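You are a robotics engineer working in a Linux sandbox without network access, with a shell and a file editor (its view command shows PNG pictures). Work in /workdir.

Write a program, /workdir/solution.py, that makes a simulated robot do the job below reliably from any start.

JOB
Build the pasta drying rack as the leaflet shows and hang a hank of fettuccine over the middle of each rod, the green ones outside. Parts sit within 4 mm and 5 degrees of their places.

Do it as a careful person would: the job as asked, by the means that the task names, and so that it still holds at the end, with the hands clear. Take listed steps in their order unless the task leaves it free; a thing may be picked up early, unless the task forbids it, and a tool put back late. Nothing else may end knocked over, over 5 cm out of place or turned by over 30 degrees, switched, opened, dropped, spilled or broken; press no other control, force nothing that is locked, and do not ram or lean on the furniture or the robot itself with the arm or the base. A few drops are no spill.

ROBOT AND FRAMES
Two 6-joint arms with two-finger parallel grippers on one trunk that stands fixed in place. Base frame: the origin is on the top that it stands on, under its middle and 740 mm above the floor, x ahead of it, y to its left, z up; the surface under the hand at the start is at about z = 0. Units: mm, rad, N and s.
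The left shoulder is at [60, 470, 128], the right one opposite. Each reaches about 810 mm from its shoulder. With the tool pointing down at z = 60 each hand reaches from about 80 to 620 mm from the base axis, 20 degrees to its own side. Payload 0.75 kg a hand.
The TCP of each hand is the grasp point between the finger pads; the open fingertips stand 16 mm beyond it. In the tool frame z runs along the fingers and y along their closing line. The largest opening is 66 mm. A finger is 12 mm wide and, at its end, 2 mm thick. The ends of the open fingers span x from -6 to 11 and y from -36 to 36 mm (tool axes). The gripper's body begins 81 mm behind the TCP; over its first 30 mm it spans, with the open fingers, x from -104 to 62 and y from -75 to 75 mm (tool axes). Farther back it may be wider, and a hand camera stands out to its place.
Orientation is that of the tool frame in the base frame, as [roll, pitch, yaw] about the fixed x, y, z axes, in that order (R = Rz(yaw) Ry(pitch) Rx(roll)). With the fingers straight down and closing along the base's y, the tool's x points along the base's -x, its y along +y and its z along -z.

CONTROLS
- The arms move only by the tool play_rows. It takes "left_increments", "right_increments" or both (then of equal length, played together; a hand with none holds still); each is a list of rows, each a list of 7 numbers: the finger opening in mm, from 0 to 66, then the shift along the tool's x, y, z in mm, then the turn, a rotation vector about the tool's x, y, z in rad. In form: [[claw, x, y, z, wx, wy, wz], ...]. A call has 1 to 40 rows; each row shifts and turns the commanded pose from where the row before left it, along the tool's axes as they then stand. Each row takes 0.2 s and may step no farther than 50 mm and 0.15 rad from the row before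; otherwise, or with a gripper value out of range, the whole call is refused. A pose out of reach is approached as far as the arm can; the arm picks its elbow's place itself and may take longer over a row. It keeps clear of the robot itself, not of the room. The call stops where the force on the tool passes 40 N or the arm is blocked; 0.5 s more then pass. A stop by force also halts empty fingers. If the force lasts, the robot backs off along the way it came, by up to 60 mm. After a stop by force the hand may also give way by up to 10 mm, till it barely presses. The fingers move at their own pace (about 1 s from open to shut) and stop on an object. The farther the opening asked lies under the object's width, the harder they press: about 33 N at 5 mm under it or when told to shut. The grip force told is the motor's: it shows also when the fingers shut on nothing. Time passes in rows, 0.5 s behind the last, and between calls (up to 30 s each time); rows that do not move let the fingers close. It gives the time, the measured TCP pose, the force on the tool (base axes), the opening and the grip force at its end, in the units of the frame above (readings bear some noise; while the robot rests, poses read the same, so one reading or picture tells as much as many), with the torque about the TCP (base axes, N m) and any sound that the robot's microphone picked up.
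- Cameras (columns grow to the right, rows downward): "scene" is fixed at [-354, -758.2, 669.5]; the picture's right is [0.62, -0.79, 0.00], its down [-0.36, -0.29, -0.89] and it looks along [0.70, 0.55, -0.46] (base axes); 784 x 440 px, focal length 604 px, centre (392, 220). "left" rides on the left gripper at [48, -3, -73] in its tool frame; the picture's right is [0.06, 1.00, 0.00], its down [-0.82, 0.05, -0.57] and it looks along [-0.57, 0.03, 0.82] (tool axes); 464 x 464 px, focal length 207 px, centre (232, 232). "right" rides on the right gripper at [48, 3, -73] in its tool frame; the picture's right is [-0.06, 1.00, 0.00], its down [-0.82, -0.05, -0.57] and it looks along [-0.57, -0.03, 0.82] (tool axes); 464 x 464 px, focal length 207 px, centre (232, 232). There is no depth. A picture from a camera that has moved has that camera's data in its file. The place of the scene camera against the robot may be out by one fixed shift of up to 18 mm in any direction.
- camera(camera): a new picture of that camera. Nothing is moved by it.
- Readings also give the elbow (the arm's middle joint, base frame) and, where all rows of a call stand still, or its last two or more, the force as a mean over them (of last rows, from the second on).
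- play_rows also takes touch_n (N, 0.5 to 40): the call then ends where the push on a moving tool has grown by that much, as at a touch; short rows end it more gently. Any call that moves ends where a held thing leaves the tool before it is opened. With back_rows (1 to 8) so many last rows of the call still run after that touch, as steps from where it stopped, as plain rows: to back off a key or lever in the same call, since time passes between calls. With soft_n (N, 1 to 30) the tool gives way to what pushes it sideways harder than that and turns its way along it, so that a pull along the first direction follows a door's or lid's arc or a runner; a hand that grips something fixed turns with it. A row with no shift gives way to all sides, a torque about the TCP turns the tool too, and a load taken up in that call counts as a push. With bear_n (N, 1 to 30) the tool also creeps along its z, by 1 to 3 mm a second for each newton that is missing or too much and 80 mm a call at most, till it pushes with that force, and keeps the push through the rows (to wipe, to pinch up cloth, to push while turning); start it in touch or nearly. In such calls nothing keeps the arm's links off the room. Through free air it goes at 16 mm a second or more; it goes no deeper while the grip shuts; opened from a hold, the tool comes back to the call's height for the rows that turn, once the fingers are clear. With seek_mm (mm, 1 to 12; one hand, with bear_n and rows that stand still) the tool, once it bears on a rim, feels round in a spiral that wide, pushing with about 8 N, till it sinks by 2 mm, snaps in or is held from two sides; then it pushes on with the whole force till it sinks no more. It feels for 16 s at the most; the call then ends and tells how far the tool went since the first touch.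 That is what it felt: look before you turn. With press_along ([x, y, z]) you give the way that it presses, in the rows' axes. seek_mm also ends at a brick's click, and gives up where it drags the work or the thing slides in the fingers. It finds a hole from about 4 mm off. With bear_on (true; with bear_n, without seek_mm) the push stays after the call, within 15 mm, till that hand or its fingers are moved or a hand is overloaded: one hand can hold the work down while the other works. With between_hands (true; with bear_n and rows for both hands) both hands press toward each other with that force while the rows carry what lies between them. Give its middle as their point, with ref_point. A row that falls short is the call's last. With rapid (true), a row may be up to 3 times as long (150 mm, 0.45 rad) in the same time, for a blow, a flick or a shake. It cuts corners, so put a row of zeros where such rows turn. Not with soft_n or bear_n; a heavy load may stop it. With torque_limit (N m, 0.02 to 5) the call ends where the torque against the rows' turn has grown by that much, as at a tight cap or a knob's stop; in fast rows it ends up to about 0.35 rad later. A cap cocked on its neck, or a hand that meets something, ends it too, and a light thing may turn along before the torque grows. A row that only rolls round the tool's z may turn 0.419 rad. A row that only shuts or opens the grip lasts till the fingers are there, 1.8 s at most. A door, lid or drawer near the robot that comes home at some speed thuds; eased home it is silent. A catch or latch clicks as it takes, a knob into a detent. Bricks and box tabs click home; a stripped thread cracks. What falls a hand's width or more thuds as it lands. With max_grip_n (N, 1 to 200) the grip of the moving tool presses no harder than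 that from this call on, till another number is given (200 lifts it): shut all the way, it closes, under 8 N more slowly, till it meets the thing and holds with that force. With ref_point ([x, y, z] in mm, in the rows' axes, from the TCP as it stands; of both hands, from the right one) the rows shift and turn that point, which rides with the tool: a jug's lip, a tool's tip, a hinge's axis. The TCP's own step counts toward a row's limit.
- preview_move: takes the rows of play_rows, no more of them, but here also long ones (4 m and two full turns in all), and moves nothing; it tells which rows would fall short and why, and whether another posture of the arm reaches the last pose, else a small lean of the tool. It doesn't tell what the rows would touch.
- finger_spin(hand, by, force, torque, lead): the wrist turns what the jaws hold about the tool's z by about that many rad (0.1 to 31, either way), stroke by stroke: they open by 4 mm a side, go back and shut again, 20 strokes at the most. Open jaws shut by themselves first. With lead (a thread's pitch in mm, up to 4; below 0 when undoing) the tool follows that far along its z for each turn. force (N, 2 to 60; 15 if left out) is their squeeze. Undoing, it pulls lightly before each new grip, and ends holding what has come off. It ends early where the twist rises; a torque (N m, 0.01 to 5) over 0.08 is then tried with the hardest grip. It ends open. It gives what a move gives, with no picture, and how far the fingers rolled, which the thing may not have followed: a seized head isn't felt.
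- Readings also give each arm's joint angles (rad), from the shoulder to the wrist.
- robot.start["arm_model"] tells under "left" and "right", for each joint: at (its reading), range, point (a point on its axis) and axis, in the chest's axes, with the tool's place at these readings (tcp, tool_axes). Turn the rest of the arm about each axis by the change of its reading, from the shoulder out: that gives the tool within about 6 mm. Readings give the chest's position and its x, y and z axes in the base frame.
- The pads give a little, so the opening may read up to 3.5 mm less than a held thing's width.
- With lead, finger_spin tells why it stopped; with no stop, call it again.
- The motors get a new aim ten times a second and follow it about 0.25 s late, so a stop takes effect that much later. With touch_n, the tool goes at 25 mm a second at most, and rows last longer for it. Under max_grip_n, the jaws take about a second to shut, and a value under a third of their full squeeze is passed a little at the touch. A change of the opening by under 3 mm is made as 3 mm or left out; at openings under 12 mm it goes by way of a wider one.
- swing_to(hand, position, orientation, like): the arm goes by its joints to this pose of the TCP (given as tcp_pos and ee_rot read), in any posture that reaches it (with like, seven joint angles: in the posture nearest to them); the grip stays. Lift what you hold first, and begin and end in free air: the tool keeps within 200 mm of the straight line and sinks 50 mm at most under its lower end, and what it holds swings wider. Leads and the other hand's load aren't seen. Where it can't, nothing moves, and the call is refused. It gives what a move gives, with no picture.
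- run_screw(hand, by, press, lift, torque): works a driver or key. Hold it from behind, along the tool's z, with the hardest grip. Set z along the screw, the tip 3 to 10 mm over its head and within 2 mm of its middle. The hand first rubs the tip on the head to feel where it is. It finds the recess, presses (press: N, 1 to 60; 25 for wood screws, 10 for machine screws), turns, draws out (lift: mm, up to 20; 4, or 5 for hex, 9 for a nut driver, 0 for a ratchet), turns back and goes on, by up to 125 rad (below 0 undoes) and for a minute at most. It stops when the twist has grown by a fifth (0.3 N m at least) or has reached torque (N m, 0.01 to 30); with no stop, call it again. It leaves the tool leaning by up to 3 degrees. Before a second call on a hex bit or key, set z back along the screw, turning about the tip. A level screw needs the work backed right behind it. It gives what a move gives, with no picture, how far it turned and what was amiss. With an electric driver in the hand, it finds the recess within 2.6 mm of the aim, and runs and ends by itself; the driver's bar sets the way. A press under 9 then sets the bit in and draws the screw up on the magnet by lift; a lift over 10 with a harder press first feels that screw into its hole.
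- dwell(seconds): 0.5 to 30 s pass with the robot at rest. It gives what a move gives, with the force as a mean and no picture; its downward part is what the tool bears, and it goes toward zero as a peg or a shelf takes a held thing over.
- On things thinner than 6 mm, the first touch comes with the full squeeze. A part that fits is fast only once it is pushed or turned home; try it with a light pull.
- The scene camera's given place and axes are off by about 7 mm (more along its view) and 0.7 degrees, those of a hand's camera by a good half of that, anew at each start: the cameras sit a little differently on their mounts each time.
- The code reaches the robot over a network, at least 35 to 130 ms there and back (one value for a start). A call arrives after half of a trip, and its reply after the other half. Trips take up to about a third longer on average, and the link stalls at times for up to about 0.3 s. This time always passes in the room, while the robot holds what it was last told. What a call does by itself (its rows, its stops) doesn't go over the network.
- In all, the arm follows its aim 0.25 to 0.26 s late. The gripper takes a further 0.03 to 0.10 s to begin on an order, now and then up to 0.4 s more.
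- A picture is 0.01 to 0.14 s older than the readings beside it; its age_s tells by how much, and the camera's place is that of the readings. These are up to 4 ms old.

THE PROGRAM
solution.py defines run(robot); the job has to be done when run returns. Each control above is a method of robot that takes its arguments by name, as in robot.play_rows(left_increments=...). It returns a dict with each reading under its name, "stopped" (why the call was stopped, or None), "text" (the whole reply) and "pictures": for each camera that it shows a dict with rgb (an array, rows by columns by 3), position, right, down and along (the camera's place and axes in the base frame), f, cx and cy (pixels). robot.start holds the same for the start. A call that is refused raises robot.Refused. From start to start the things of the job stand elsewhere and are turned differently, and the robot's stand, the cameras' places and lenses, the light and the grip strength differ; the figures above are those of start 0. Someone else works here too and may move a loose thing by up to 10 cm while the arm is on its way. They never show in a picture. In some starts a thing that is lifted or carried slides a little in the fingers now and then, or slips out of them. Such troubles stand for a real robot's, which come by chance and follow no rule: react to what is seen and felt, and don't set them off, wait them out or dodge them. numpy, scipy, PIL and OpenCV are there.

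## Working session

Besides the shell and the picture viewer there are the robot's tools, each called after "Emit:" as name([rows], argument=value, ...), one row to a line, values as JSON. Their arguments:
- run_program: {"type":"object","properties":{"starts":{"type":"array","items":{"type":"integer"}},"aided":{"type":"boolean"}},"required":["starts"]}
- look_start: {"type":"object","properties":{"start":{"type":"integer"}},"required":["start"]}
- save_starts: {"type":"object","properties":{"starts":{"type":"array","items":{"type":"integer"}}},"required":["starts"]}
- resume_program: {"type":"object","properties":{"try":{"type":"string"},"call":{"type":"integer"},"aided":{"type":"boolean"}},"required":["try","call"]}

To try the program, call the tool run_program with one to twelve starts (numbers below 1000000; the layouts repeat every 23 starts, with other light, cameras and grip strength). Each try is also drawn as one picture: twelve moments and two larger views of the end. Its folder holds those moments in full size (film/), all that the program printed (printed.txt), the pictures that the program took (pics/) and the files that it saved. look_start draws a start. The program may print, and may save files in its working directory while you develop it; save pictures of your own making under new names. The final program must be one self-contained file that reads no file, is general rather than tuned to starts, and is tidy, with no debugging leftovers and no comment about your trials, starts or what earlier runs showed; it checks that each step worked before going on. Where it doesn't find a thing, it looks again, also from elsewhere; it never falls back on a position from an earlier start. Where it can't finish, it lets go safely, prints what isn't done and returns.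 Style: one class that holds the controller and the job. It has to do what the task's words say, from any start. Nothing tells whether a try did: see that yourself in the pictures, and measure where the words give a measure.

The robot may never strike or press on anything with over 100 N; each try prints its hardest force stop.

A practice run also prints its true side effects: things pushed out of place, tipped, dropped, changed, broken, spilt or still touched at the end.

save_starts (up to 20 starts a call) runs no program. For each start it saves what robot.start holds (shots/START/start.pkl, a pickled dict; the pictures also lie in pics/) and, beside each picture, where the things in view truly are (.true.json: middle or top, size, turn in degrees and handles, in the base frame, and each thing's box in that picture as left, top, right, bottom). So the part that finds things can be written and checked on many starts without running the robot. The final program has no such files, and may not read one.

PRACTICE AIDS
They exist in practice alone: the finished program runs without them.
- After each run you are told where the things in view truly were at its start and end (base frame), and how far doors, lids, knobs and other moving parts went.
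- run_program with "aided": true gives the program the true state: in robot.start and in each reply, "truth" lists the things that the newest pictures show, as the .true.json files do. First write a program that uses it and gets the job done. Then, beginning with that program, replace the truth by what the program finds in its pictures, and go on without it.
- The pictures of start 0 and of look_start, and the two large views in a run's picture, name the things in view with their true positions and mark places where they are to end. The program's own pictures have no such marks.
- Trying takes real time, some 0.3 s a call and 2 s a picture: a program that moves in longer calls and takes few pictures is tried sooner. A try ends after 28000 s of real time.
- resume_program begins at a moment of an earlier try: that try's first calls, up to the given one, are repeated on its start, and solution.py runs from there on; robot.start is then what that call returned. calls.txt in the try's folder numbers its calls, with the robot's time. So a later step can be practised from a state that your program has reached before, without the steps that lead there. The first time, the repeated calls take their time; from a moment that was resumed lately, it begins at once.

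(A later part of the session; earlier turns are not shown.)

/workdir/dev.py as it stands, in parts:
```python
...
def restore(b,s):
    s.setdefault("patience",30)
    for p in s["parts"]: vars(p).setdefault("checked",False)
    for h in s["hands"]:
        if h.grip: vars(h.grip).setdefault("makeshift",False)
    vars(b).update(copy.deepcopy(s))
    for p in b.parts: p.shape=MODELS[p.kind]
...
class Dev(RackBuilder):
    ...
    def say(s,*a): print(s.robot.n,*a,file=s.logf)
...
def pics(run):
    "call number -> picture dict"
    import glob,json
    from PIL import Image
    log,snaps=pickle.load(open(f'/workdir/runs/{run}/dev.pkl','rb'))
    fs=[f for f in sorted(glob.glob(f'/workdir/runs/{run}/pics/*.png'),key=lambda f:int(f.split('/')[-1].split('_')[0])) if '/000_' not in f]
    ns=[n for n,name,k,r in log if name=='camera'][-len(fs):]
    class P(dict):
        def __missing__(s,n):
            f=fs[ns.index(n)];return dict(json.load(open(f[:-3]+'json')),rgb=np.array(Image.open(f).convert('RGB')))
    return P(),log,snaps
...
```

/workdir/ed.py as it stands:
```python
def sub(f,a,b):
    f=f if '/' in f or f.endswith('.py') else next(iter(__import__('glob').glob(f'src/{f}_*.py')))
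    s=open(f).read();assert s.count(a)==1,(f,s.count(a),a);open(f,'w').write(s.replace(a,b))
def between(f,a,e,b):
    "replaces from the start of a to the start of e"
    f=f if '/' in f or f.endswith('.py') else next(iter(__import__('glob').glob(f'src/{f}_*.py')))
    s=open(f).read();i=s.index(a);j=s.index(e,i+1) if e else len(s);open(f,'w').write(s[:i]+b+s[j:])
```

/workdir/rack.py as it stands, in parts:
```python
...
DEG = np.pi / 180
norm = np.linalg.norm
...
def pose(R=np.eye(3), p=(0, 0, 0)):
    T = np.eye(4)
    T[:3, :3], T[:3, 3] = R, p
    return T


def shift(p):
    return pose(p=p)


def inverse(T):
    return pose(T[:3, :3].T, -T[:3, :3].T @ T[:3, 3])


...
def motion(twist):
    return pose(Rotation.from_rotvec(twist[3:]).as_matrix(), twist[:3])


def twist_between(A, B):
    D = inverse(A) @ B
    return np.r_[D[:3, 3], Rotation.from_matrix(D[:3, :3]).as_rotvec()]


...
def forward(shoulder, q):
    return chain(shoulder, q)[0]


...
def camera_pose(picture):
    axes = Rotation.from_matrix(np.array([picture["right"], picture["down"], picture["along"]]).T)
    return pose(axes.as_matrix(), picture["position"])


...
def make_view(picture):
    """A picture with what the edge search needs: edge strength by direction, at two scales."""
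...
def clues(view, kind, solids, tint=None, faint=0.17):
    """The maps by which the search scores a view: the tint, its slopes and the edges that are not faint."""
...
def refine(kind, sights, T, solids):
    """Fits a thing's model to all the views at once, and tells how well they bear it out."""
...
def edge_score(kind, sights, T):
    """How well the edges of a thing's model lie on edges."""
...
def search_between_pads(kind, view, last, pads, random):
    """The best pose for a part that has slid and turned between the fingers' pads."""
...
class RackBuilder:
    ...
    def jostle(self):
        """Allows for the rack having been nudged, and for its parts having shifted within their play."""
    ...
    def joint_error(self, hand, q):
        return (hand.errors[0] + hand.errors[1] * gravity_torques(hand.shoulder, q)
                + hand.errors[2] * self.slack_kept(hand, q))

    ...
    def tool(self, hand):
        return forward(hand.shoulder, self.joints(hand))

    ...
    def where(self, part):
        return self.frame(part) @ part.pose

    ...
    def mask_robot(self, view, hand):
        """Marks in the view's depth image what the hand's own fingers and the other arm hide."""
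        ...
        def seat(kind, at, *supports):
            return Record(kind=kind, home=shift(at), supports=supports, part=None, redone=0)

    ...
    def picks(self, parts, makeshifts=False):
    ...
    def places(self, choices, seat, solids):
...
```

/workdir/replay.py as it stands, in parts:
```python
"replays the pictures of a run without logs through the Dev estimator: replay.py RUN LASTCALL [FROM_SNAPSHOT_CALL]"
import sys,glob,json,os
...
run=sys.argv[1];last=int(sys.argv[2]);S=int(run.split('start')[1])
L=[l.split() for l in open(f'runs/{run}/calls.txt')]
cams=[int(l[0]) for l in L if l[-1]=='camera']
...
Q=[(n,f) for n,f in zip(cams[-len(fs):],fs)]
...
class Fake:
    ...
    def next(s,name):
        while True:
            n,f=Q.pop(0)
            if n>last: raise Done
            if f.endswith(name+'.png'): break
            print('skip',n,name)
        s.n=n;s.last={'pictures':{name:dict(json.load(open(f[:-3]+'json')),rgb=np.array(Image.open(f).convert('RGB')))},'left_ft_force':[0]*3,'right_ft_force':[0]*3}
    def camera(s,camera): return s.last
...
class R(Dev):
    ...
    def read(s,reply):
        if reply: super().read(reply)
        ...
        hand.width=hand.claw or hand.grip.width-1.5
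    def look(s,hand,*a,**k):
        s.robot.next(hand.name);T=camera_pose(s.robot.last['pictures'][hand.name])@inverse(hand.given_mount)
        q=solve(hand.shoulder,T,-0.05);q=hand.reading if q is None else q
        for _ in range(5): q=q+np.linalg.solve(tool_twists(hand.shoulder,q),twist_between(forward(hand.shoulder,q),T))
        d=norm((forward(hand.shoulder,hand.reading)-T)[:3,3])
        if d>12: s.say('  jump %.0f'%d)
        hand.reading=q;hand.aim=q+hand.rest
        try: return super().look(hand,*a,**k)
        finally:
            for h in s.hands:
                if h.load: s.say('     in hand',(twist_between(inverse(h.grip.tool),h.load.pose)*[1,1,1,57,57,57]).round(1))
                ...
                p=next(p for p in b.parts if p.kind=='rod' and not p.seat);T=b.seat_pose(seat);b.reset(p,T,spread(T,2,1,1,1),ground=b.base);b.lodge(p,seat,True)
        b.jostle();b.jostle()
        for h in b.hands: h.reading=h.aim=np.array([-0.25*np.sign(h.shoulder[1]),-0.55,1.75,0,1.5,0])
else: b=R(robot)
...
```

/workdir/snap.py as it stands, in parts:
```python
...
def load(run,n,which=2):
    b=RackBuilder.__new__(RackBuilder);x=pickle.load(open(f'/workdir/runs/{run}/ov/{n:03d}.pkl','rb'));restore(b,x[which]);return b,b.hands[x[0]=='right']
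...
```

```bash
cd /workdir && cat > p.py <<'E'
from ed import *
sub('replay.py','''        b.jostle();b.jostle()
''','''        b.jostle();b.jostle();b.look(b.hands[1]);b.look(b.hands[1])
        for p in b.parts: p.checked=True
''')
E
python3 p.py; python3 replay.py 040_start317 354 211 309 2>&1 | tail -8;  grep -v "  at " runs/R040_start317/log.txt | cut -c1-200 | head -60
```

```text
skip 349 left
skip 354 right
309   jump 58
309   look r ba94/32 le100/28 ro89/50 ro80/93 ro85/121 ba76/123 po95/23 po79/22 ro77/71 ba74/113
311   jump 78
311   look r ba79/62 ro97/30 pa100/30 ro85/48 ro86/88 ro83/72 ro90/70 ba89/102 ba63/94 po86/19 po85/22
311 PICK yellow hank r w22 l1 c0.1+0.0 at [ 287. -464.   58.] t 0 cpu 3
313   jump 120
313   look r gr86/48 ye85/26 ye73/77
315   jump 120
315   look r gr87/55 ye96/13 ye80/68
319   jump 119
319   look r pa68/14 gr85/63 ye*71/42 ye84/19
319      in hand [-6.3 -1.5 -1.7 -2.2 16.   1.8]
319 held 20.5 [-6.3 -1.5 -1.7 -2.2 16.   1.8]
319 INSERT r w22 l16 c0.9+0.2 at [ 312. -128.  143.] swing [-18.   0.]
322   jump 59
322   look r ba85/41 ro99/25 ro86/44 ro95/31 ro97/13 ro96/20 po75/27 ye*76/56
322      in hand [-5.7 -1.5  0.7 -2.1 15.5  1.3]
324   jump 76
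324   look l ba98/63 ro81/107 ro84/54 ro90/90 ro90/48 ba84/44 ba90/176 po85/31 po85/21 ye*91/63
324      in hand [-11.2  -0.5   3.1  -0.7  17.6   3.1]
326   jump 59
326   look r ba94/32 ro97/21 ro83/42 ro94/33 ro93/22 po75/27 ye*81/54
326      in hand [-4.6 -0.6  1.6 -0.7 13.3  1.3]
327   look l ba95/60 ro79/109 ro93/54 ro91/91 ro87/46 ba72/50 ba90/178 po87/33 po85/19 ye*93/61
327      in hand [-10.7  -0.2   3.7   0.1  18.7   2.7]
335   jump 60
335   look r ba100/38 ro100/17 ro85/15 ro64/29 ba88/28 ye*96/40
335      in hand [-7.7 -0.2  1.8 -0.7 15.1  0.5]
336   look l ba97/60 ro80/108 ro89/53 ro91/57 ro87/54 ba88/28 ba91/179 po84/32 ye*95/25
336      in hand [-12.3   0.6   2.    0.7  19.6   2.7]
341   jump 59
341   look r ba90/22 ro100/22 ro84/12 ro81/29 ba92/32 ye*92/43
341      in hand [-8.8 -0.5  1.7 -0.8 17.7  0.8]
342   look l ba97/61 ro79/108 ro88/51 ro92/57 ro86/50 ba93/25 ba90/181 po87/32 ye*90/26
342      in hand [-12.5   0.9   2.6   2.1  20.3   3.9]
344   jump 73
344   look r ba89/41 ro81/35 ro64/53 ro82/31 ro91/15 ba58/55 po77/31 ye28/36
351   look l ba100/62 ro85/107 ro96/66 ro61/82 ro87/69 ba79/55 ba91/164 po84/34 po97/23 ye42/30
351 END [ 0.8  1.1 -0.3  0.  -0.8 -1.5] (311,-129,144 y138 t0)
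351 PICK yellow hank r w22 l12 c0.0+0.0 at [ 408. -475.   56.] t 0 cpu 8
353   jump 362
353   look r ro80/15 ro74/17 ro85/15 ro79/20 ba88/106 po89/26 ye22/14
```

```bash
cd /workdir && cat > p.py <<'E'
from ed import *
sub('replay.py','''    def look(s,hand,*a,**k):''','''    def nearest(s,stances,i):
        f=Q[0][1];h=s.hands[f.endswith('right.png')];T=camera_pose(json.load(open(f[:-3]+'json')))@inverse(h.given_mount)
        def d(st):
            q=st.postures[i];return norm(twist_between(T,forward(h.shoulder,q-s.joint_error(h,q)))*[1,1,1,200,200,200])
        st=min([t for t in stances if t.hand is h],key=d);s.say('nearest %.0f'%d(st));st.crowding=st.crowding or 0;return st
    def pick(s,st): super().pick(s.nearest(s.picks([p for p in s.parts if p.kind==st.part.kind and not p.lost],True),1))
    def insert(s,st):
        seats=[t for t in s.seats() if t.kind==st.seat.kind and not t.part];mine=st.seat is s.target
        st=s.nearest([p for t in seats for p in s.places([(st.hand,st.grip)],t,[])],2)
        if mine: s.target=st.seat
        super().insert(st)
    def look(s,hand,*a,**k):''')
E
python3 p.py; python3 replay.py 040_start317 354 211 309 2>&1 | tail -8;  grep -v "  at " runs/R040_start317/log.txt | cut -c1-200 | sed -n 5,60p
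```

```text
skip 349 left
skip 354 right
311 nearest 7
311 PICK yellow hank r w22 l18 c0.0+0.0 at [ 408. -471.   57.] t 0 cpu 3
313   look r gr86/48 ye85/26 ye73/77
315   look r gr87/55 ye96/13 ye80/68
319   look r gr85/63 ye90/19 ye*79/56
319      in hand [0.5 0.4 0.1 0.1 0.6 0.1]
319 held 20.5 [0.5 0.4 0.1 0.1 0.6 0.1]
319 nearest 8
319 INSERT r w22 l16 c1.1+0.0 at [353. -84. 143.] swing [-18.   0.]
322   look r ba84/40 ro99/26 ro87/44 ro95/31 ro97/13 ro96/20 po74/26 ye*85/56
322      in hand [ 0.4  0.2  0.  -0.2  1.2 -0. ]
324   look l ba98/63 ro81/107 ro84/54 ro91/90 ro91/48 ba79/47 ba89/176 po86/32 po85/21 ye*83/63
324      in hand [-0.6 -0.2  0.5 -0.5  1.8  0.2]
326   look r ba95/32 ro97/21 ro81/44 ro94/32 ro88/12 ro98/22 po73/26 ye*87/58
326      in hand [-0.5 -0.2  0.5 -0.6  1.9  0.1]
327   look l ba98/59 ro81/109 ro94/54 ro91/91 ro88/48 ba78/47 ba90/180 po85/33 po85/19 ye*94/61
327      in hand [-3.3  0.1  1.7  0.   4.1  2.3]
335   look r ba100/38 ro100/17 ro85/15 ro61/28 ba89/28 ye*97/39
335      in hand [-0.9 -0.3  1.  -1.   2.   0.3]
336   look l ba98/60 ro81/109 ro91/53 ro88/57 ro88/54 ba89/28 ba90/179 po83/32 ye*95/25
336      in hand [-4.5  0.5 -0.2  0.3  4.8  2.7]
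341   look r ba90/22 ro99/22 ro85/12 ro80/29 ba93/34 ye*94/42
341      in hand [-1.2 -0.5  0.4 -0.9  2.8  0.7]
342   look l ba97/61 ro80/109 ro88/52 ro92/57 ro86/50 ba94/25 ba90/180 po87/33 ye*91/25
342      in hand [-4.6  0.4  0.2  1.   5.1  4.2]
344   jump 73
344   look r ba88/27 ro81/34 ro63/55 ro95/22 ro90/18 ro91/15 ba56/55 po66/36 ye45/38
351   look l ba100/59 ro84/107 ro84/78 ro70/64 ro87/69 ba80/58 ba91/160 po85/34 po97/18 ye55/21
351 END [ 4.   1.7 -1.4  1.5 -1.8 -1.3] (352,-89,143 y136 t2)
353   jump 108
353   look r ro24/26 ro45/43 ro40/24 ro30/49 ba22/75 po45/17 ye33/27
```

```bash
cd /workdir && cat > ih.py <<'E'
"in-hand jumps in the logged runs"
from dev import *
import glob
for d in sorted(glob.glob('runs/0[23]*_start*/ov')):
    run=d[5:-3]
    if int(run[:3])<28: continue
    L=open(f'runs/{run}/log.txt').read().split('\n');out=[];prev=None
    if any('FAULT' in l for l in L): continue
    for f in sorted(glob.glob(d+'/*.pkl')):
        n=int(f[-7:-4]);l=next((l for l in L if l.startswith(f'{n}   look')),'')
        if '*' not in l: prev=None;continue
        name,a,b=pickle.load(open(f,'rb'))
        for ha,hb in zip(a['hands'],b['hands']):
            if hb.load:
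                g=hb.grip.tool;P=shift(-8*Z)
                A=prev[1] if prev and prev[0]==hb.load.slot[0] else ha.load.pose
                t=twist_between(np.eye(4),P@hb.load.pose@inverse(A)@inverse(P))*[1,1,1,57,57,57]
                T=twist_between(np.eye(4),P@hb.load.pose@g@inverse(P))*[1,1,1,57,57,57]
                if norm(t[:3])>4 or norm(t[3:])>5:
                    s='S' if any(f'{m} TROUBLE' in x and 'shifted' in x for x in L for m in range(n-8,n+1)) else ''
                    out.append(f"{n}{name[0]}{'=' if name==hb.name else '/'}{hb.load.kind[:2]}{s}[{T[0]:.0f},{T[2]:.0f},{T[4]:.0f}°]")
                prev=(hb.load.slot[0],hb.load.pose)
    if out: print(run[:3]+':'+run[9:],*out)
E
python3 ih.py 2>&1 | cut -c1-330
```

```text
029:102 45l=po[1,-1,0°] 75l=po[1,-1,0°] 131r=ba[1,-1,0°] 158l=ro[-2,-1,67°] 184l=ro[-1,-0,24°] 207l=ro[-2,-2,46°] 233l=ro[-1,-1,23°] 277l/ye[4,11,2°] 331l/gr[1,-2,1°] 359r=gr[1,-1,-2°]
029:104 134l=po[-2,-1,0°] 192r=ba[-3,1,0°] 219l=ro[-0,-0,69°] 242l=ro[-1,-1,2°] 283l=ro[1,-1,-47°] 306l=ro[1,0,1°] 331r=ye[-1,-1,-1°] 398r=gr[-0,-2,-0°] 434r=gr[-1,-2,1°]
029:105 55l=po[0,-3,1°] 83l=po[0,-1,-0°] 171l=ro[-2,-4,0°] 199l=ro[-1,-2,-47°] 222l=ro[-0,-1,-47°] 299r=ye[-1,0,-2°] 349r=ye[-2,-1,4°] 386r=gr[3,0,1°] 418r=gr[-1,-1,-3°]
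029:112 46r=po[1,-0,-1°] 76r=po[2,-2,-0°] 175l=ro[1,-5,1°] 199r=ro[3,-1,-0°] 227r=ro[1,-2,-0°] 251l=ro[-1,-1,2°] 275r=ye[-0,3,1°] 321l/ye[2,-1,2°] 343r=gr[-0,-0,1°] 402r=gr[1,-0,-2°]
031:122 214r=ye[3,11,11°]
032:127 73l=po[-0,0,0°] 131r=ba[-2,2,0°] 160l=ro[0,-1,-69°] 186l=ro[-2,1,-23°] 210l=ro[0,-0,-47°] 233l=ro[0,0,1°] 261r=ye[-2,-2,0°] 323r=ye[-2,-0,-7°] 324l/ye[2,-5,-7°] 344r=gr[0,-0,0°] 379r=gr[-0,-2,-1°]
032:130 47l=po[4,2,-0°] 76l=po[1,-2,-1°] 147r=ba[-1,1,1°] 228l=ro[1,-1,0°] 253l=ro[0,2,0°] 277l=ro[-1,-1,-0°] 338r=ye[1,-2,0°] 371r=gr[-3,0,1°]
032:131 105r=ba[-1,-0,-0°] 135r=ba[-2,1,0°] 161l=ro[1,-2,-23°] 187l=ro[0,-2,23°] 263l=ro[1,-2,-1°] 326r=ye[0,-0,0°] 345l/ye[2,3,-2°] 413r=gr[-0,-1,-1°]
032:132 74l=po[1,-1,1°] 106r=ba[-1,2,0°] 134r=ba[-1,-1,-0°] 161l=ro[2,-2,90°] 197l=ro[1,-3,1°] 247l=ro[1,-2,-0°] 332r=ye[0,-1,-1°] 336r=ye[4,3,-2°] 346l/ye[4,4,3°] 367r=gr[-1,1,0°]
032:134 61l/po[2,3,-1°] 130r=ba[-2,1,0°] 157l=ro[-2,-2,-88°] 181l=ro[-1,-1,-22°] 226l=ro[-2,-1,46°] 436r=gr[-1,-2,1°] 438l/gr[3,4,-2°]
032:136 43l=po[2,-0,1°] 74l=po[3,-2,1°] 155l=ro[-1,-2,0°] 178l=ro[1,-1,-47°] 205l=ro[1,-0,-47°] 229l=ro[-2,0,-47°] 293r=ye[0,-1,-0°]
033:146 77l=po[-0,-2,1°] 111r=ba[-2,0,-0°] 132r=ba[0,-1,0°] 157l=ro[-1,-2,89°] 200r=ro[-0,1,-0°] 223r=ro[1,-0,-0°] 249l=ro[-0,-1,-0°] 293r=ye[-1,-1,2°] 327r=ye[-1,-1,-2°]
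033:149 54l=po[-0,-1,-1°] 84l=po[4,1,-0°] 119r=ba[-3,2,0°] 145r=ba[-0,-1,-0°] 177l=ro[-0,-3,70°] 200l=ro[0,0,45°] 223l=ro[0,-3,-46°] 247l=ro[1,-2,-22°] 327r=ro[0,-5,5°] 329l/ro[0,0,0°] 361l/ye[3,-2,3°] 404r=ye[-4,-1,-5°] 422r=ye[-4,-1,-5°] 481r=gr[0,-2,-2°] 502l/gr[1,-5,-0°] 511l/gr[-2,1,-0°] 561r/ro[1,-5,1°]
033:155 41l=po[10,10,-1°] 43l=po[11,10,-1°] 109r=ba[1,3,0°] 137r=ba[-0,-1,-1°] 168l=ro[1,-2,90°] 191l=ro[1,-2,-0°] 215l=ro[1,-2,0°] 240l=ro[0,-1,0°] 431r=gr[-0,-1,0°]
033:156 50r=po[0,-2,1°] 80l=po[-0,-1,-1°] 206l=ro[0,3,89°] 231l=ro[0,-4,90°] 257l=ro[1,-1,0°] 286l=ro[-3,-1,25°] 476r=gr[-1,-2,1°]
035:200 107r=ba[-1,-1,0°] 135r=ba[-2,1,-0°] 168l=ro[2,-2,23°] 207r/ro[6,1,-20°] 227r=ro[-1,-1,1°] 252l=ro[1,-2,23°] 303l=ro[-3,-2,-1°] 456r=gr[-0,-1,0°]
035:201 45l=po[0,-1,0°] 133l=po[-0,-0,0°] 224l=ro[-1,-1,-0°] 247l=ro[-0,0,-23°] 363r=ye[-0,-2,2°] 395r=ye[-2,-1,-1°] 432r=gr[2,-0,-0°]
035:202 77l=po[-1,-1,-0°] 139r=ba[2,0,0°] 171l=ro[2,-1,-68°] 215l=ro[0,-1,-0°] 242l=ro[-1,-2,90°] 266l=ro[-4,-3,25°] 294r=ye[1,2,-1°] 326r=ye[0,-1,3°] 397r=gr[0,-2,1°]
035:203 148r=ba[-1,1,0°] 180l=ro[0,-3,-89°] 224l=ro[-3,-3,23°] 249l=ro[1,0,-0°] 460r=gr[-1,-1,1°] 462l/gr[2,3,-1°]
035:204 48r=po[0,-1,-0°] 77r=po[1,-1,-0°] 110r=ba[-1,0,0°] 138r=ba[1,-2,0°] 170l=ro[0,-0,1°] 220r=ro[1,0,0°] 246l=ro[-1,0,-47°] 327r=ye[0,-2,0°] 367r=ye[-4,-3,1°] 406r=gr[1,-1,4°] 442r=gr[-1,-1,2°]
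035:205 43l=po[-2,-0,-0°] 74l=po[-0,-2,-0°] 116r=ba[-2,1,1°] 137r=ba[-1,-0,-0°] 168l=ro[-0,-2,89°] 192l=ro[0,-1,-46°] 215l=ro[1,-1,-0°] 246l=ro[-1,-2,0°] 275r=ye[1,-2,-0°]
035:206 45l=po[-1,-2,1°] 73l=po[-1,-3,0°] 108r=ba[-1,-1,-0°] 134r=ba[-1,3,-0°] 162l=ro[-2,-2,-0°] 186l=ro[1,-0,1°] 210l=ro[-1,-2,46°] 236l=ro[-1,-1,-23°] 292r=ye[-0,0,-1°] 310l/ye[-2,6,-1°] 326r=ye[-2,-2,-3°] 344r=ye[-5,0,3°] 345l/ye[-4,8,2°]
035:207 48r=po[2,-2,0°] 77l=po[-0,-1,-0°] 171l=ro[0,-1,90°] 194l=ro[-0,-2,69°] 219l=ro[-0,-0,-46°] 244l=ro[-2,-1,-47°] 274r=ye[-1,-1,0°] 307r=ye[-0,-3,3°] 344r=gr[0,-2,-3°]
035:208 55l=po[-1,-2,0°] 84l=po[-0,-0,0°] 147r=ba[-2,2,0°] 180l=ro[0,-2,45°] 206l=ro[1,-0,1°] 231l=ro[0,-1,-0°] 261l=ro[1,-1,23°] 362r=gr[1,3,-4°] 364l/gr[4,-2,-1°] 394r=gr[0,-1,-2°]
035:209 117r=ba[-2,0,-0°] 145r=ba[-1,-0,-0°] 178l=ro[-1,-4,88°] 222l=ro[0,-2,22°] 264l=ro[-3,-5,47°] 289l=ro[-2,-2,1°] 297l=ro[-6,3,-1°] 430r=gr[-1,-2,1°] 444l/gr[4,1,1°]
035:210 77l=po[-1,-1,0°] 139r=ba[-0,-0,-0°] 170l=ro[0,-2,0°] 223l=ro[0,-0,-0°] 247l=ro[-0,-1,-45°] 270l=ro[0,-0,-23°] 304l/ye[6,3,3°] 312r=ye[1,3,-5°] 313l/ye[10,8,1°] 316r=ye[4,2,-1°] 398r=gr[0,-2,-0°] 435r=gr[-2,-2,-1°]
035:211 55l=po[0,-2,0°] 94l=po[-2,-1,0°] 188l=ro[2,8,0°] 214l=ro[-0,-2,-0°] 264l=ro[-1,-2,0°] 292r=ye[-3,2,-1°] 386l/ye[3,-1,3°] 389r=ye[-0,-2,-2°] 470r=gr[2,3,0°] 472l/gr[1,8,1°] 475l/gr[4,5,1°] 500r=gr[0,2,6°] 502r=gr[1,6,6°]
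037:216 57l=po[-0,-1,-0°] 208l=ro[2,-1,-90°] 232l=ro[-1,-2,-69°] 256l=ro[-0,-1,46°] 280l=ro[-2,-2,1°] 338r=ye[0,-1,2°] 388r=ye[-0,-1,3°] 425r=gr[2,2,1°]
037:234 115r=ba[-2,1,-0°] 144r=ba[-1,-0,-0°] 179l=ro[0,-0,-46°] 205l=ro[-2,-2,-22°] 234l=ro[-0,-1,0°] 260l=ro[-3,-3,-24°] 374r=ye[-1,-3,-1°] 407r=ye[1,-1,0°] 426r=ye[1,-1,-0°] 485r=gr[-0,-1,-1°]
037:236 57r=po[0,-0,-0°] 85l=po[-0,-1,0°] 149r=ba[-0,3,0°] 182l=ro[1,-1,-68°] 210l=ro[-1,-0,23°] 237l=ro[-1,-0,46°] 262l=ro[-0,-3,-23°]
037:239 56l=po[-1,-0,-1°] 127r=ba[-0,-1,-2°] 185l=ro[-1,-2,-89°] 208l=ro[-1,-1,-68°] 233l=ro[0,-2,45°] 257l=ro[-3,-1,1°] 296r=ye[-1,-2,2°] 329r=ye[-2,-1,-3°] 371r=gr[1,2,1°] 404r=gr[-1,-1,4°]
037:241 54l=po[-1,-2,-1°] 86l=po[-2,-1,-1°] 122r=ba[-2,2,-0°] 207l=ro[0,-2,-0°] 230l=ro[1,-0,-46°] 281l=ro[-1,-2,0°] 306l=ro[-1,-2,-0°] 538r=gr[-0,-5,-0°] 548l/gr[1,4,-0°] 552r=gr[-0,-3,-1°]
037:243 56l=po[1,-2,1°] 86l=po[-0,-1,-0°] 178l=ro[-0,-2,-0°] 229l=ro[1,-1,-0°] 253l=ro[-0,-1,1°] 277l=ro[0,-1,-24°] 384r=ye[-1,-1,1°] 388r=ye[-3,1,2°] 389l/ye[-1,-0,-1°] 423r=gr[1,-2,-0°] 455r=gr[-1,-0,0°]
038:233 78l=po[1,-1,0°] 139r=ba[-1,-0,0°] 171l=ro[-2,-1,-90°] 198l=ro[0,-0,-0°] 221l=ro[3,-0,46°] 244l=ro[1,-2,-22°] 300r=ye[-1,2,-1°] 334r=ye[1,3,-0°] 407r=gr[-1,-1,2°]
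038:234 121r=ba[-3,1,0°] 147r=ba[-1,-0,0°] 180l=ro[1,-1,46°] 206l=ro[-2,-2,24°] 230l=ro[0,-2,1°] 254l=ro[-3,-1,-24°] 282r=ye[-4,1,-0°] 302r=ye[-2,-2,-1°] 334r=ye[-1,-2,-1°] 339l/ye[2,-4,-2°] 406r=gr[1,-2,-1°]
038:236 55r=po[-5,-4,0°] 57r=po[-5,-4,0°] 87l=po[2,3,-0°] 225l=ro[-0,-3,1°] 263l=ro[-0,-2,1°] 287l=ro[-2,1,-0°] 331l=ro[1,-0,1°] 407r=ye[1,5,-0°] 518l/gr[7,0,0°] 520r=gr[2,-0,-2°] 521l/gr[7,2,1°] 529r=gr[2,1,-3°]
038:243 90l=po[-0,-1,-1°] 120l=po[1,0,-1°] 153r=ba[-1,-1,0°] 179r=ba[-2,-0,-1°] 211l=ro[0,-2,90°] 236l=ro[1,-1,47°] 260l=ro[-1,-1,-47°] 288l=ro[2,1,1°] 362r=ye[-4,-6,-6°] 364r=ye[-3,-5,2°] 399r=ye[1,3,-1°] 444l/gr[-6,-0,-1°]
038:257 116r=ba[-1,1,0°] 142r=ba[-1,-1,0°] 175l=ro[3,-1,-46°] 200l=ro[-2,-2,22°] 225l=ro[1,-2,-1°] 250l=ro[-2,-2,-24°] 383r=ye[-4,1,-1°] 385r=ye[-0,4,-1°] 401r=ye[-0,1,1°] 433r=ye[2,1,-1°] 435l/ye[5,2,4°] 471r=gr[0,-2,-1°] 521r=gr[2,3,-0°]
038:259 62r=po[1,-2,1°] 90l=po[-0,-0,0°] 125r=ba[-0,-0,-0°] 185l=ro[-2,-1,68°] 208l=ro[1,0,-24°] 261l=ro[0,-0,-0°] 284l=ro[-2,-1,-0°] 312r=ye[-8,5,4°] 378r=ye[-3,0,-6°] 379l/ye[-0,-1,3°] 408r=gr[-0,-1,-0°]
```

```bash
cd /workdir && grep -l "shifted in" runs/0[23]*/log.txt | while read f; do grep -q FAULT $f && echo -n "(fault) "; echo $f; grep -v "  at \|truth" $f | grep -B1 -A2 "shifted in" | head -5 | cut -c1-130; done 2>/dev/null | head -60
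```

```text
(fault) runs/032_start138/log.txt
555   look l ba77/40 ro74/32 ro77/31 ro39/36 ba88/82 po95/29 ye*63/30 ro71/27
558 TROUBLE the yellow hank has shifted in the fingers
561 SETDOWN r w22 l25 c0.4+0.0 at [ 323. -211.   55.] (323,-211,55 y108 t0)
562 TROUBLE the yellow hank has left the right hand
(fault) runs/034_start161/log.txt
481 INSERT r w22 l3 c1.1+0.4 at [ 338. -148.  144.] swing [18.  0.]
483 TROUBLE the green hank has shifted in the fingers
486 SETDOWN r w22 l78 c0.4+0.0 at [ 483. -423.   55.] (483,-423,55 y-103 t0)
488 TROUBLE the green hank has shifted in the fingers
491 SETDOWN r w22 l78 c0.4+0.0 at [ 485. -281.   55.] (485,-281,55 y-91 t0)
runs/038_start243/log.txt
50   look l ro93/30 po86/82 po98/121
54 TROUBLE the post has shifted in the fingers
57 STAGE-IN-SEAT l w22 l45 c0.2+0.0 at [278.  -8. 101.] swing [0. 0.]
59   look l ba100/37 pa99/29 ba91/44 ba95/42 po*94/94
```

```bash
cd /workdir && cat > t1.py <<'E'
from dev import *
import glob,json
from PIL import Image
run='040_start317'
L=[l.split() for l in open(f'runs/{run}/calls.txt')];cams=[int(l[0]) for l in L if l[-1]=='camera']
fs=[f for f in sorted(glob.glob(f'runs/{run}/pics/*.png'),key=lambda f:int(f.split('/')[-1].split('_')[0])) if '/000_' not in f];F=dict(zip(cams[-len(fs):],fs))
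b=Dev.__new__(Dev);restore(b,pickle.load(open(f'runs/R{run}/ov/341.pkl','rb'))[2]);h=b.hands[1];p=h.load
for n in (326,344,349,353):
    f=F[n];v=make_view(dict(json.load(open(f[:-3]+'json')),rgb=np.array(Image.open(f).convert('RGB'))));v.eye=Record(pose=b.camera(h));b.mask_robot(v,h)
    pads=b.tool(h)@shift(8*Z);T=b.where(p);S=[clues(v,p.kind,[])];r=refine(p.kind,S,T,[])
    def rel(U): return twist_between(np.eye(4),inverse(pads)@U@inverse(T)@pads)[[0,2,4]]*[1,1,57]
    print(n,'true q %.2f sup %.1f es %.1f'%(r.quality,r.support,edge_score(p.kind,S,r.pose)),rel(r.pose).round())
    for k,tw in enumerate(([0,0,0],[5,8,4],[8,10,-8],[-6,8,10])):
        last=pads@motion(np.array([tw[0],0,tw[1],0,tw[2]*DEG,0]))@inverse(pads)@T
        r=search_between_pads(p.kind,v,last,pads,np.random.default_rng(k));print('   ',tw,'q %.2f sup %.1f es %.1f'%(r.quality,r.support,edge_score(p.kind,S,r.pose)),rel(r.pose).round())
E
python3 t1.py
```

```text
326 true q 0.77 sup 18.0 es 27.2 [-1.  1. -1.]
    [0, 0, 0] q 0.77 sup 17.9 es 27.1 [-1.  1. -1.]
    [5, 8, 4] q 0.77 sup 18.1 es 27.2 [-1.  1. -1.]
    [8, 10, -8] q 0.77 sup 18.1 es 27.2 [-1.  1. -1.]
    [-6, 8, 10] q 0.77 sup 18.0 es 27.2 [-1.  1. -1.]
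344 true q 0.77 sup 17.2 es 25.6 [-1.  1. -1.]
    [0, 0, 0] q 0.75 sup 15.1 es 25.1 [-7.  7. -5.]
    [5, 8, 4] q 0.78 sup 19.3 es 28.2 [-5.  3.  3.]
    [8, 10, -8] q 0.74 sup 15.1 es 25.0 [-7.  7. -5.]
    [-6, 8, 10] q 0.78 sup 19.2 es 28.0 [-5.  3.  3.]
349 true q 0.73 sup 14.3 es 31.7 [-1.  1. -1.]
    [0, 0, 0] q 0.81 sup 19.6 es 25.4 [-7.  7. -5.]
    [5, 8, 4] q 0.76 sup 18.8 es 30.4 [-2. -0.  4.]
    [8, 10, -8] q 0.81 sup 19.5 es 25.4 [-7.  7. -5.]
    [-6, 8, 10] q 0.76 sup 18.4 es 30.7 [-2. -0.  4.]
353 true q 0.69 sup 12.0 es 28.6 [-1.  1. -1.]
    [0, 0, 0] q 0.81 sup 19.4 es 24.6 [-7.  7. -5.]
    [5, 8, 4] q 0.79 sup 20.6 es 24.5 [-5.  3.  3.]
    [8, 10, -8] q 0.79 sup 20.5 es 24.4 [-5.  3.  3.]
    [-6, 8, 10] q 0.79 sup 21.2 es 27.9 [-2. -0.  4.]
```

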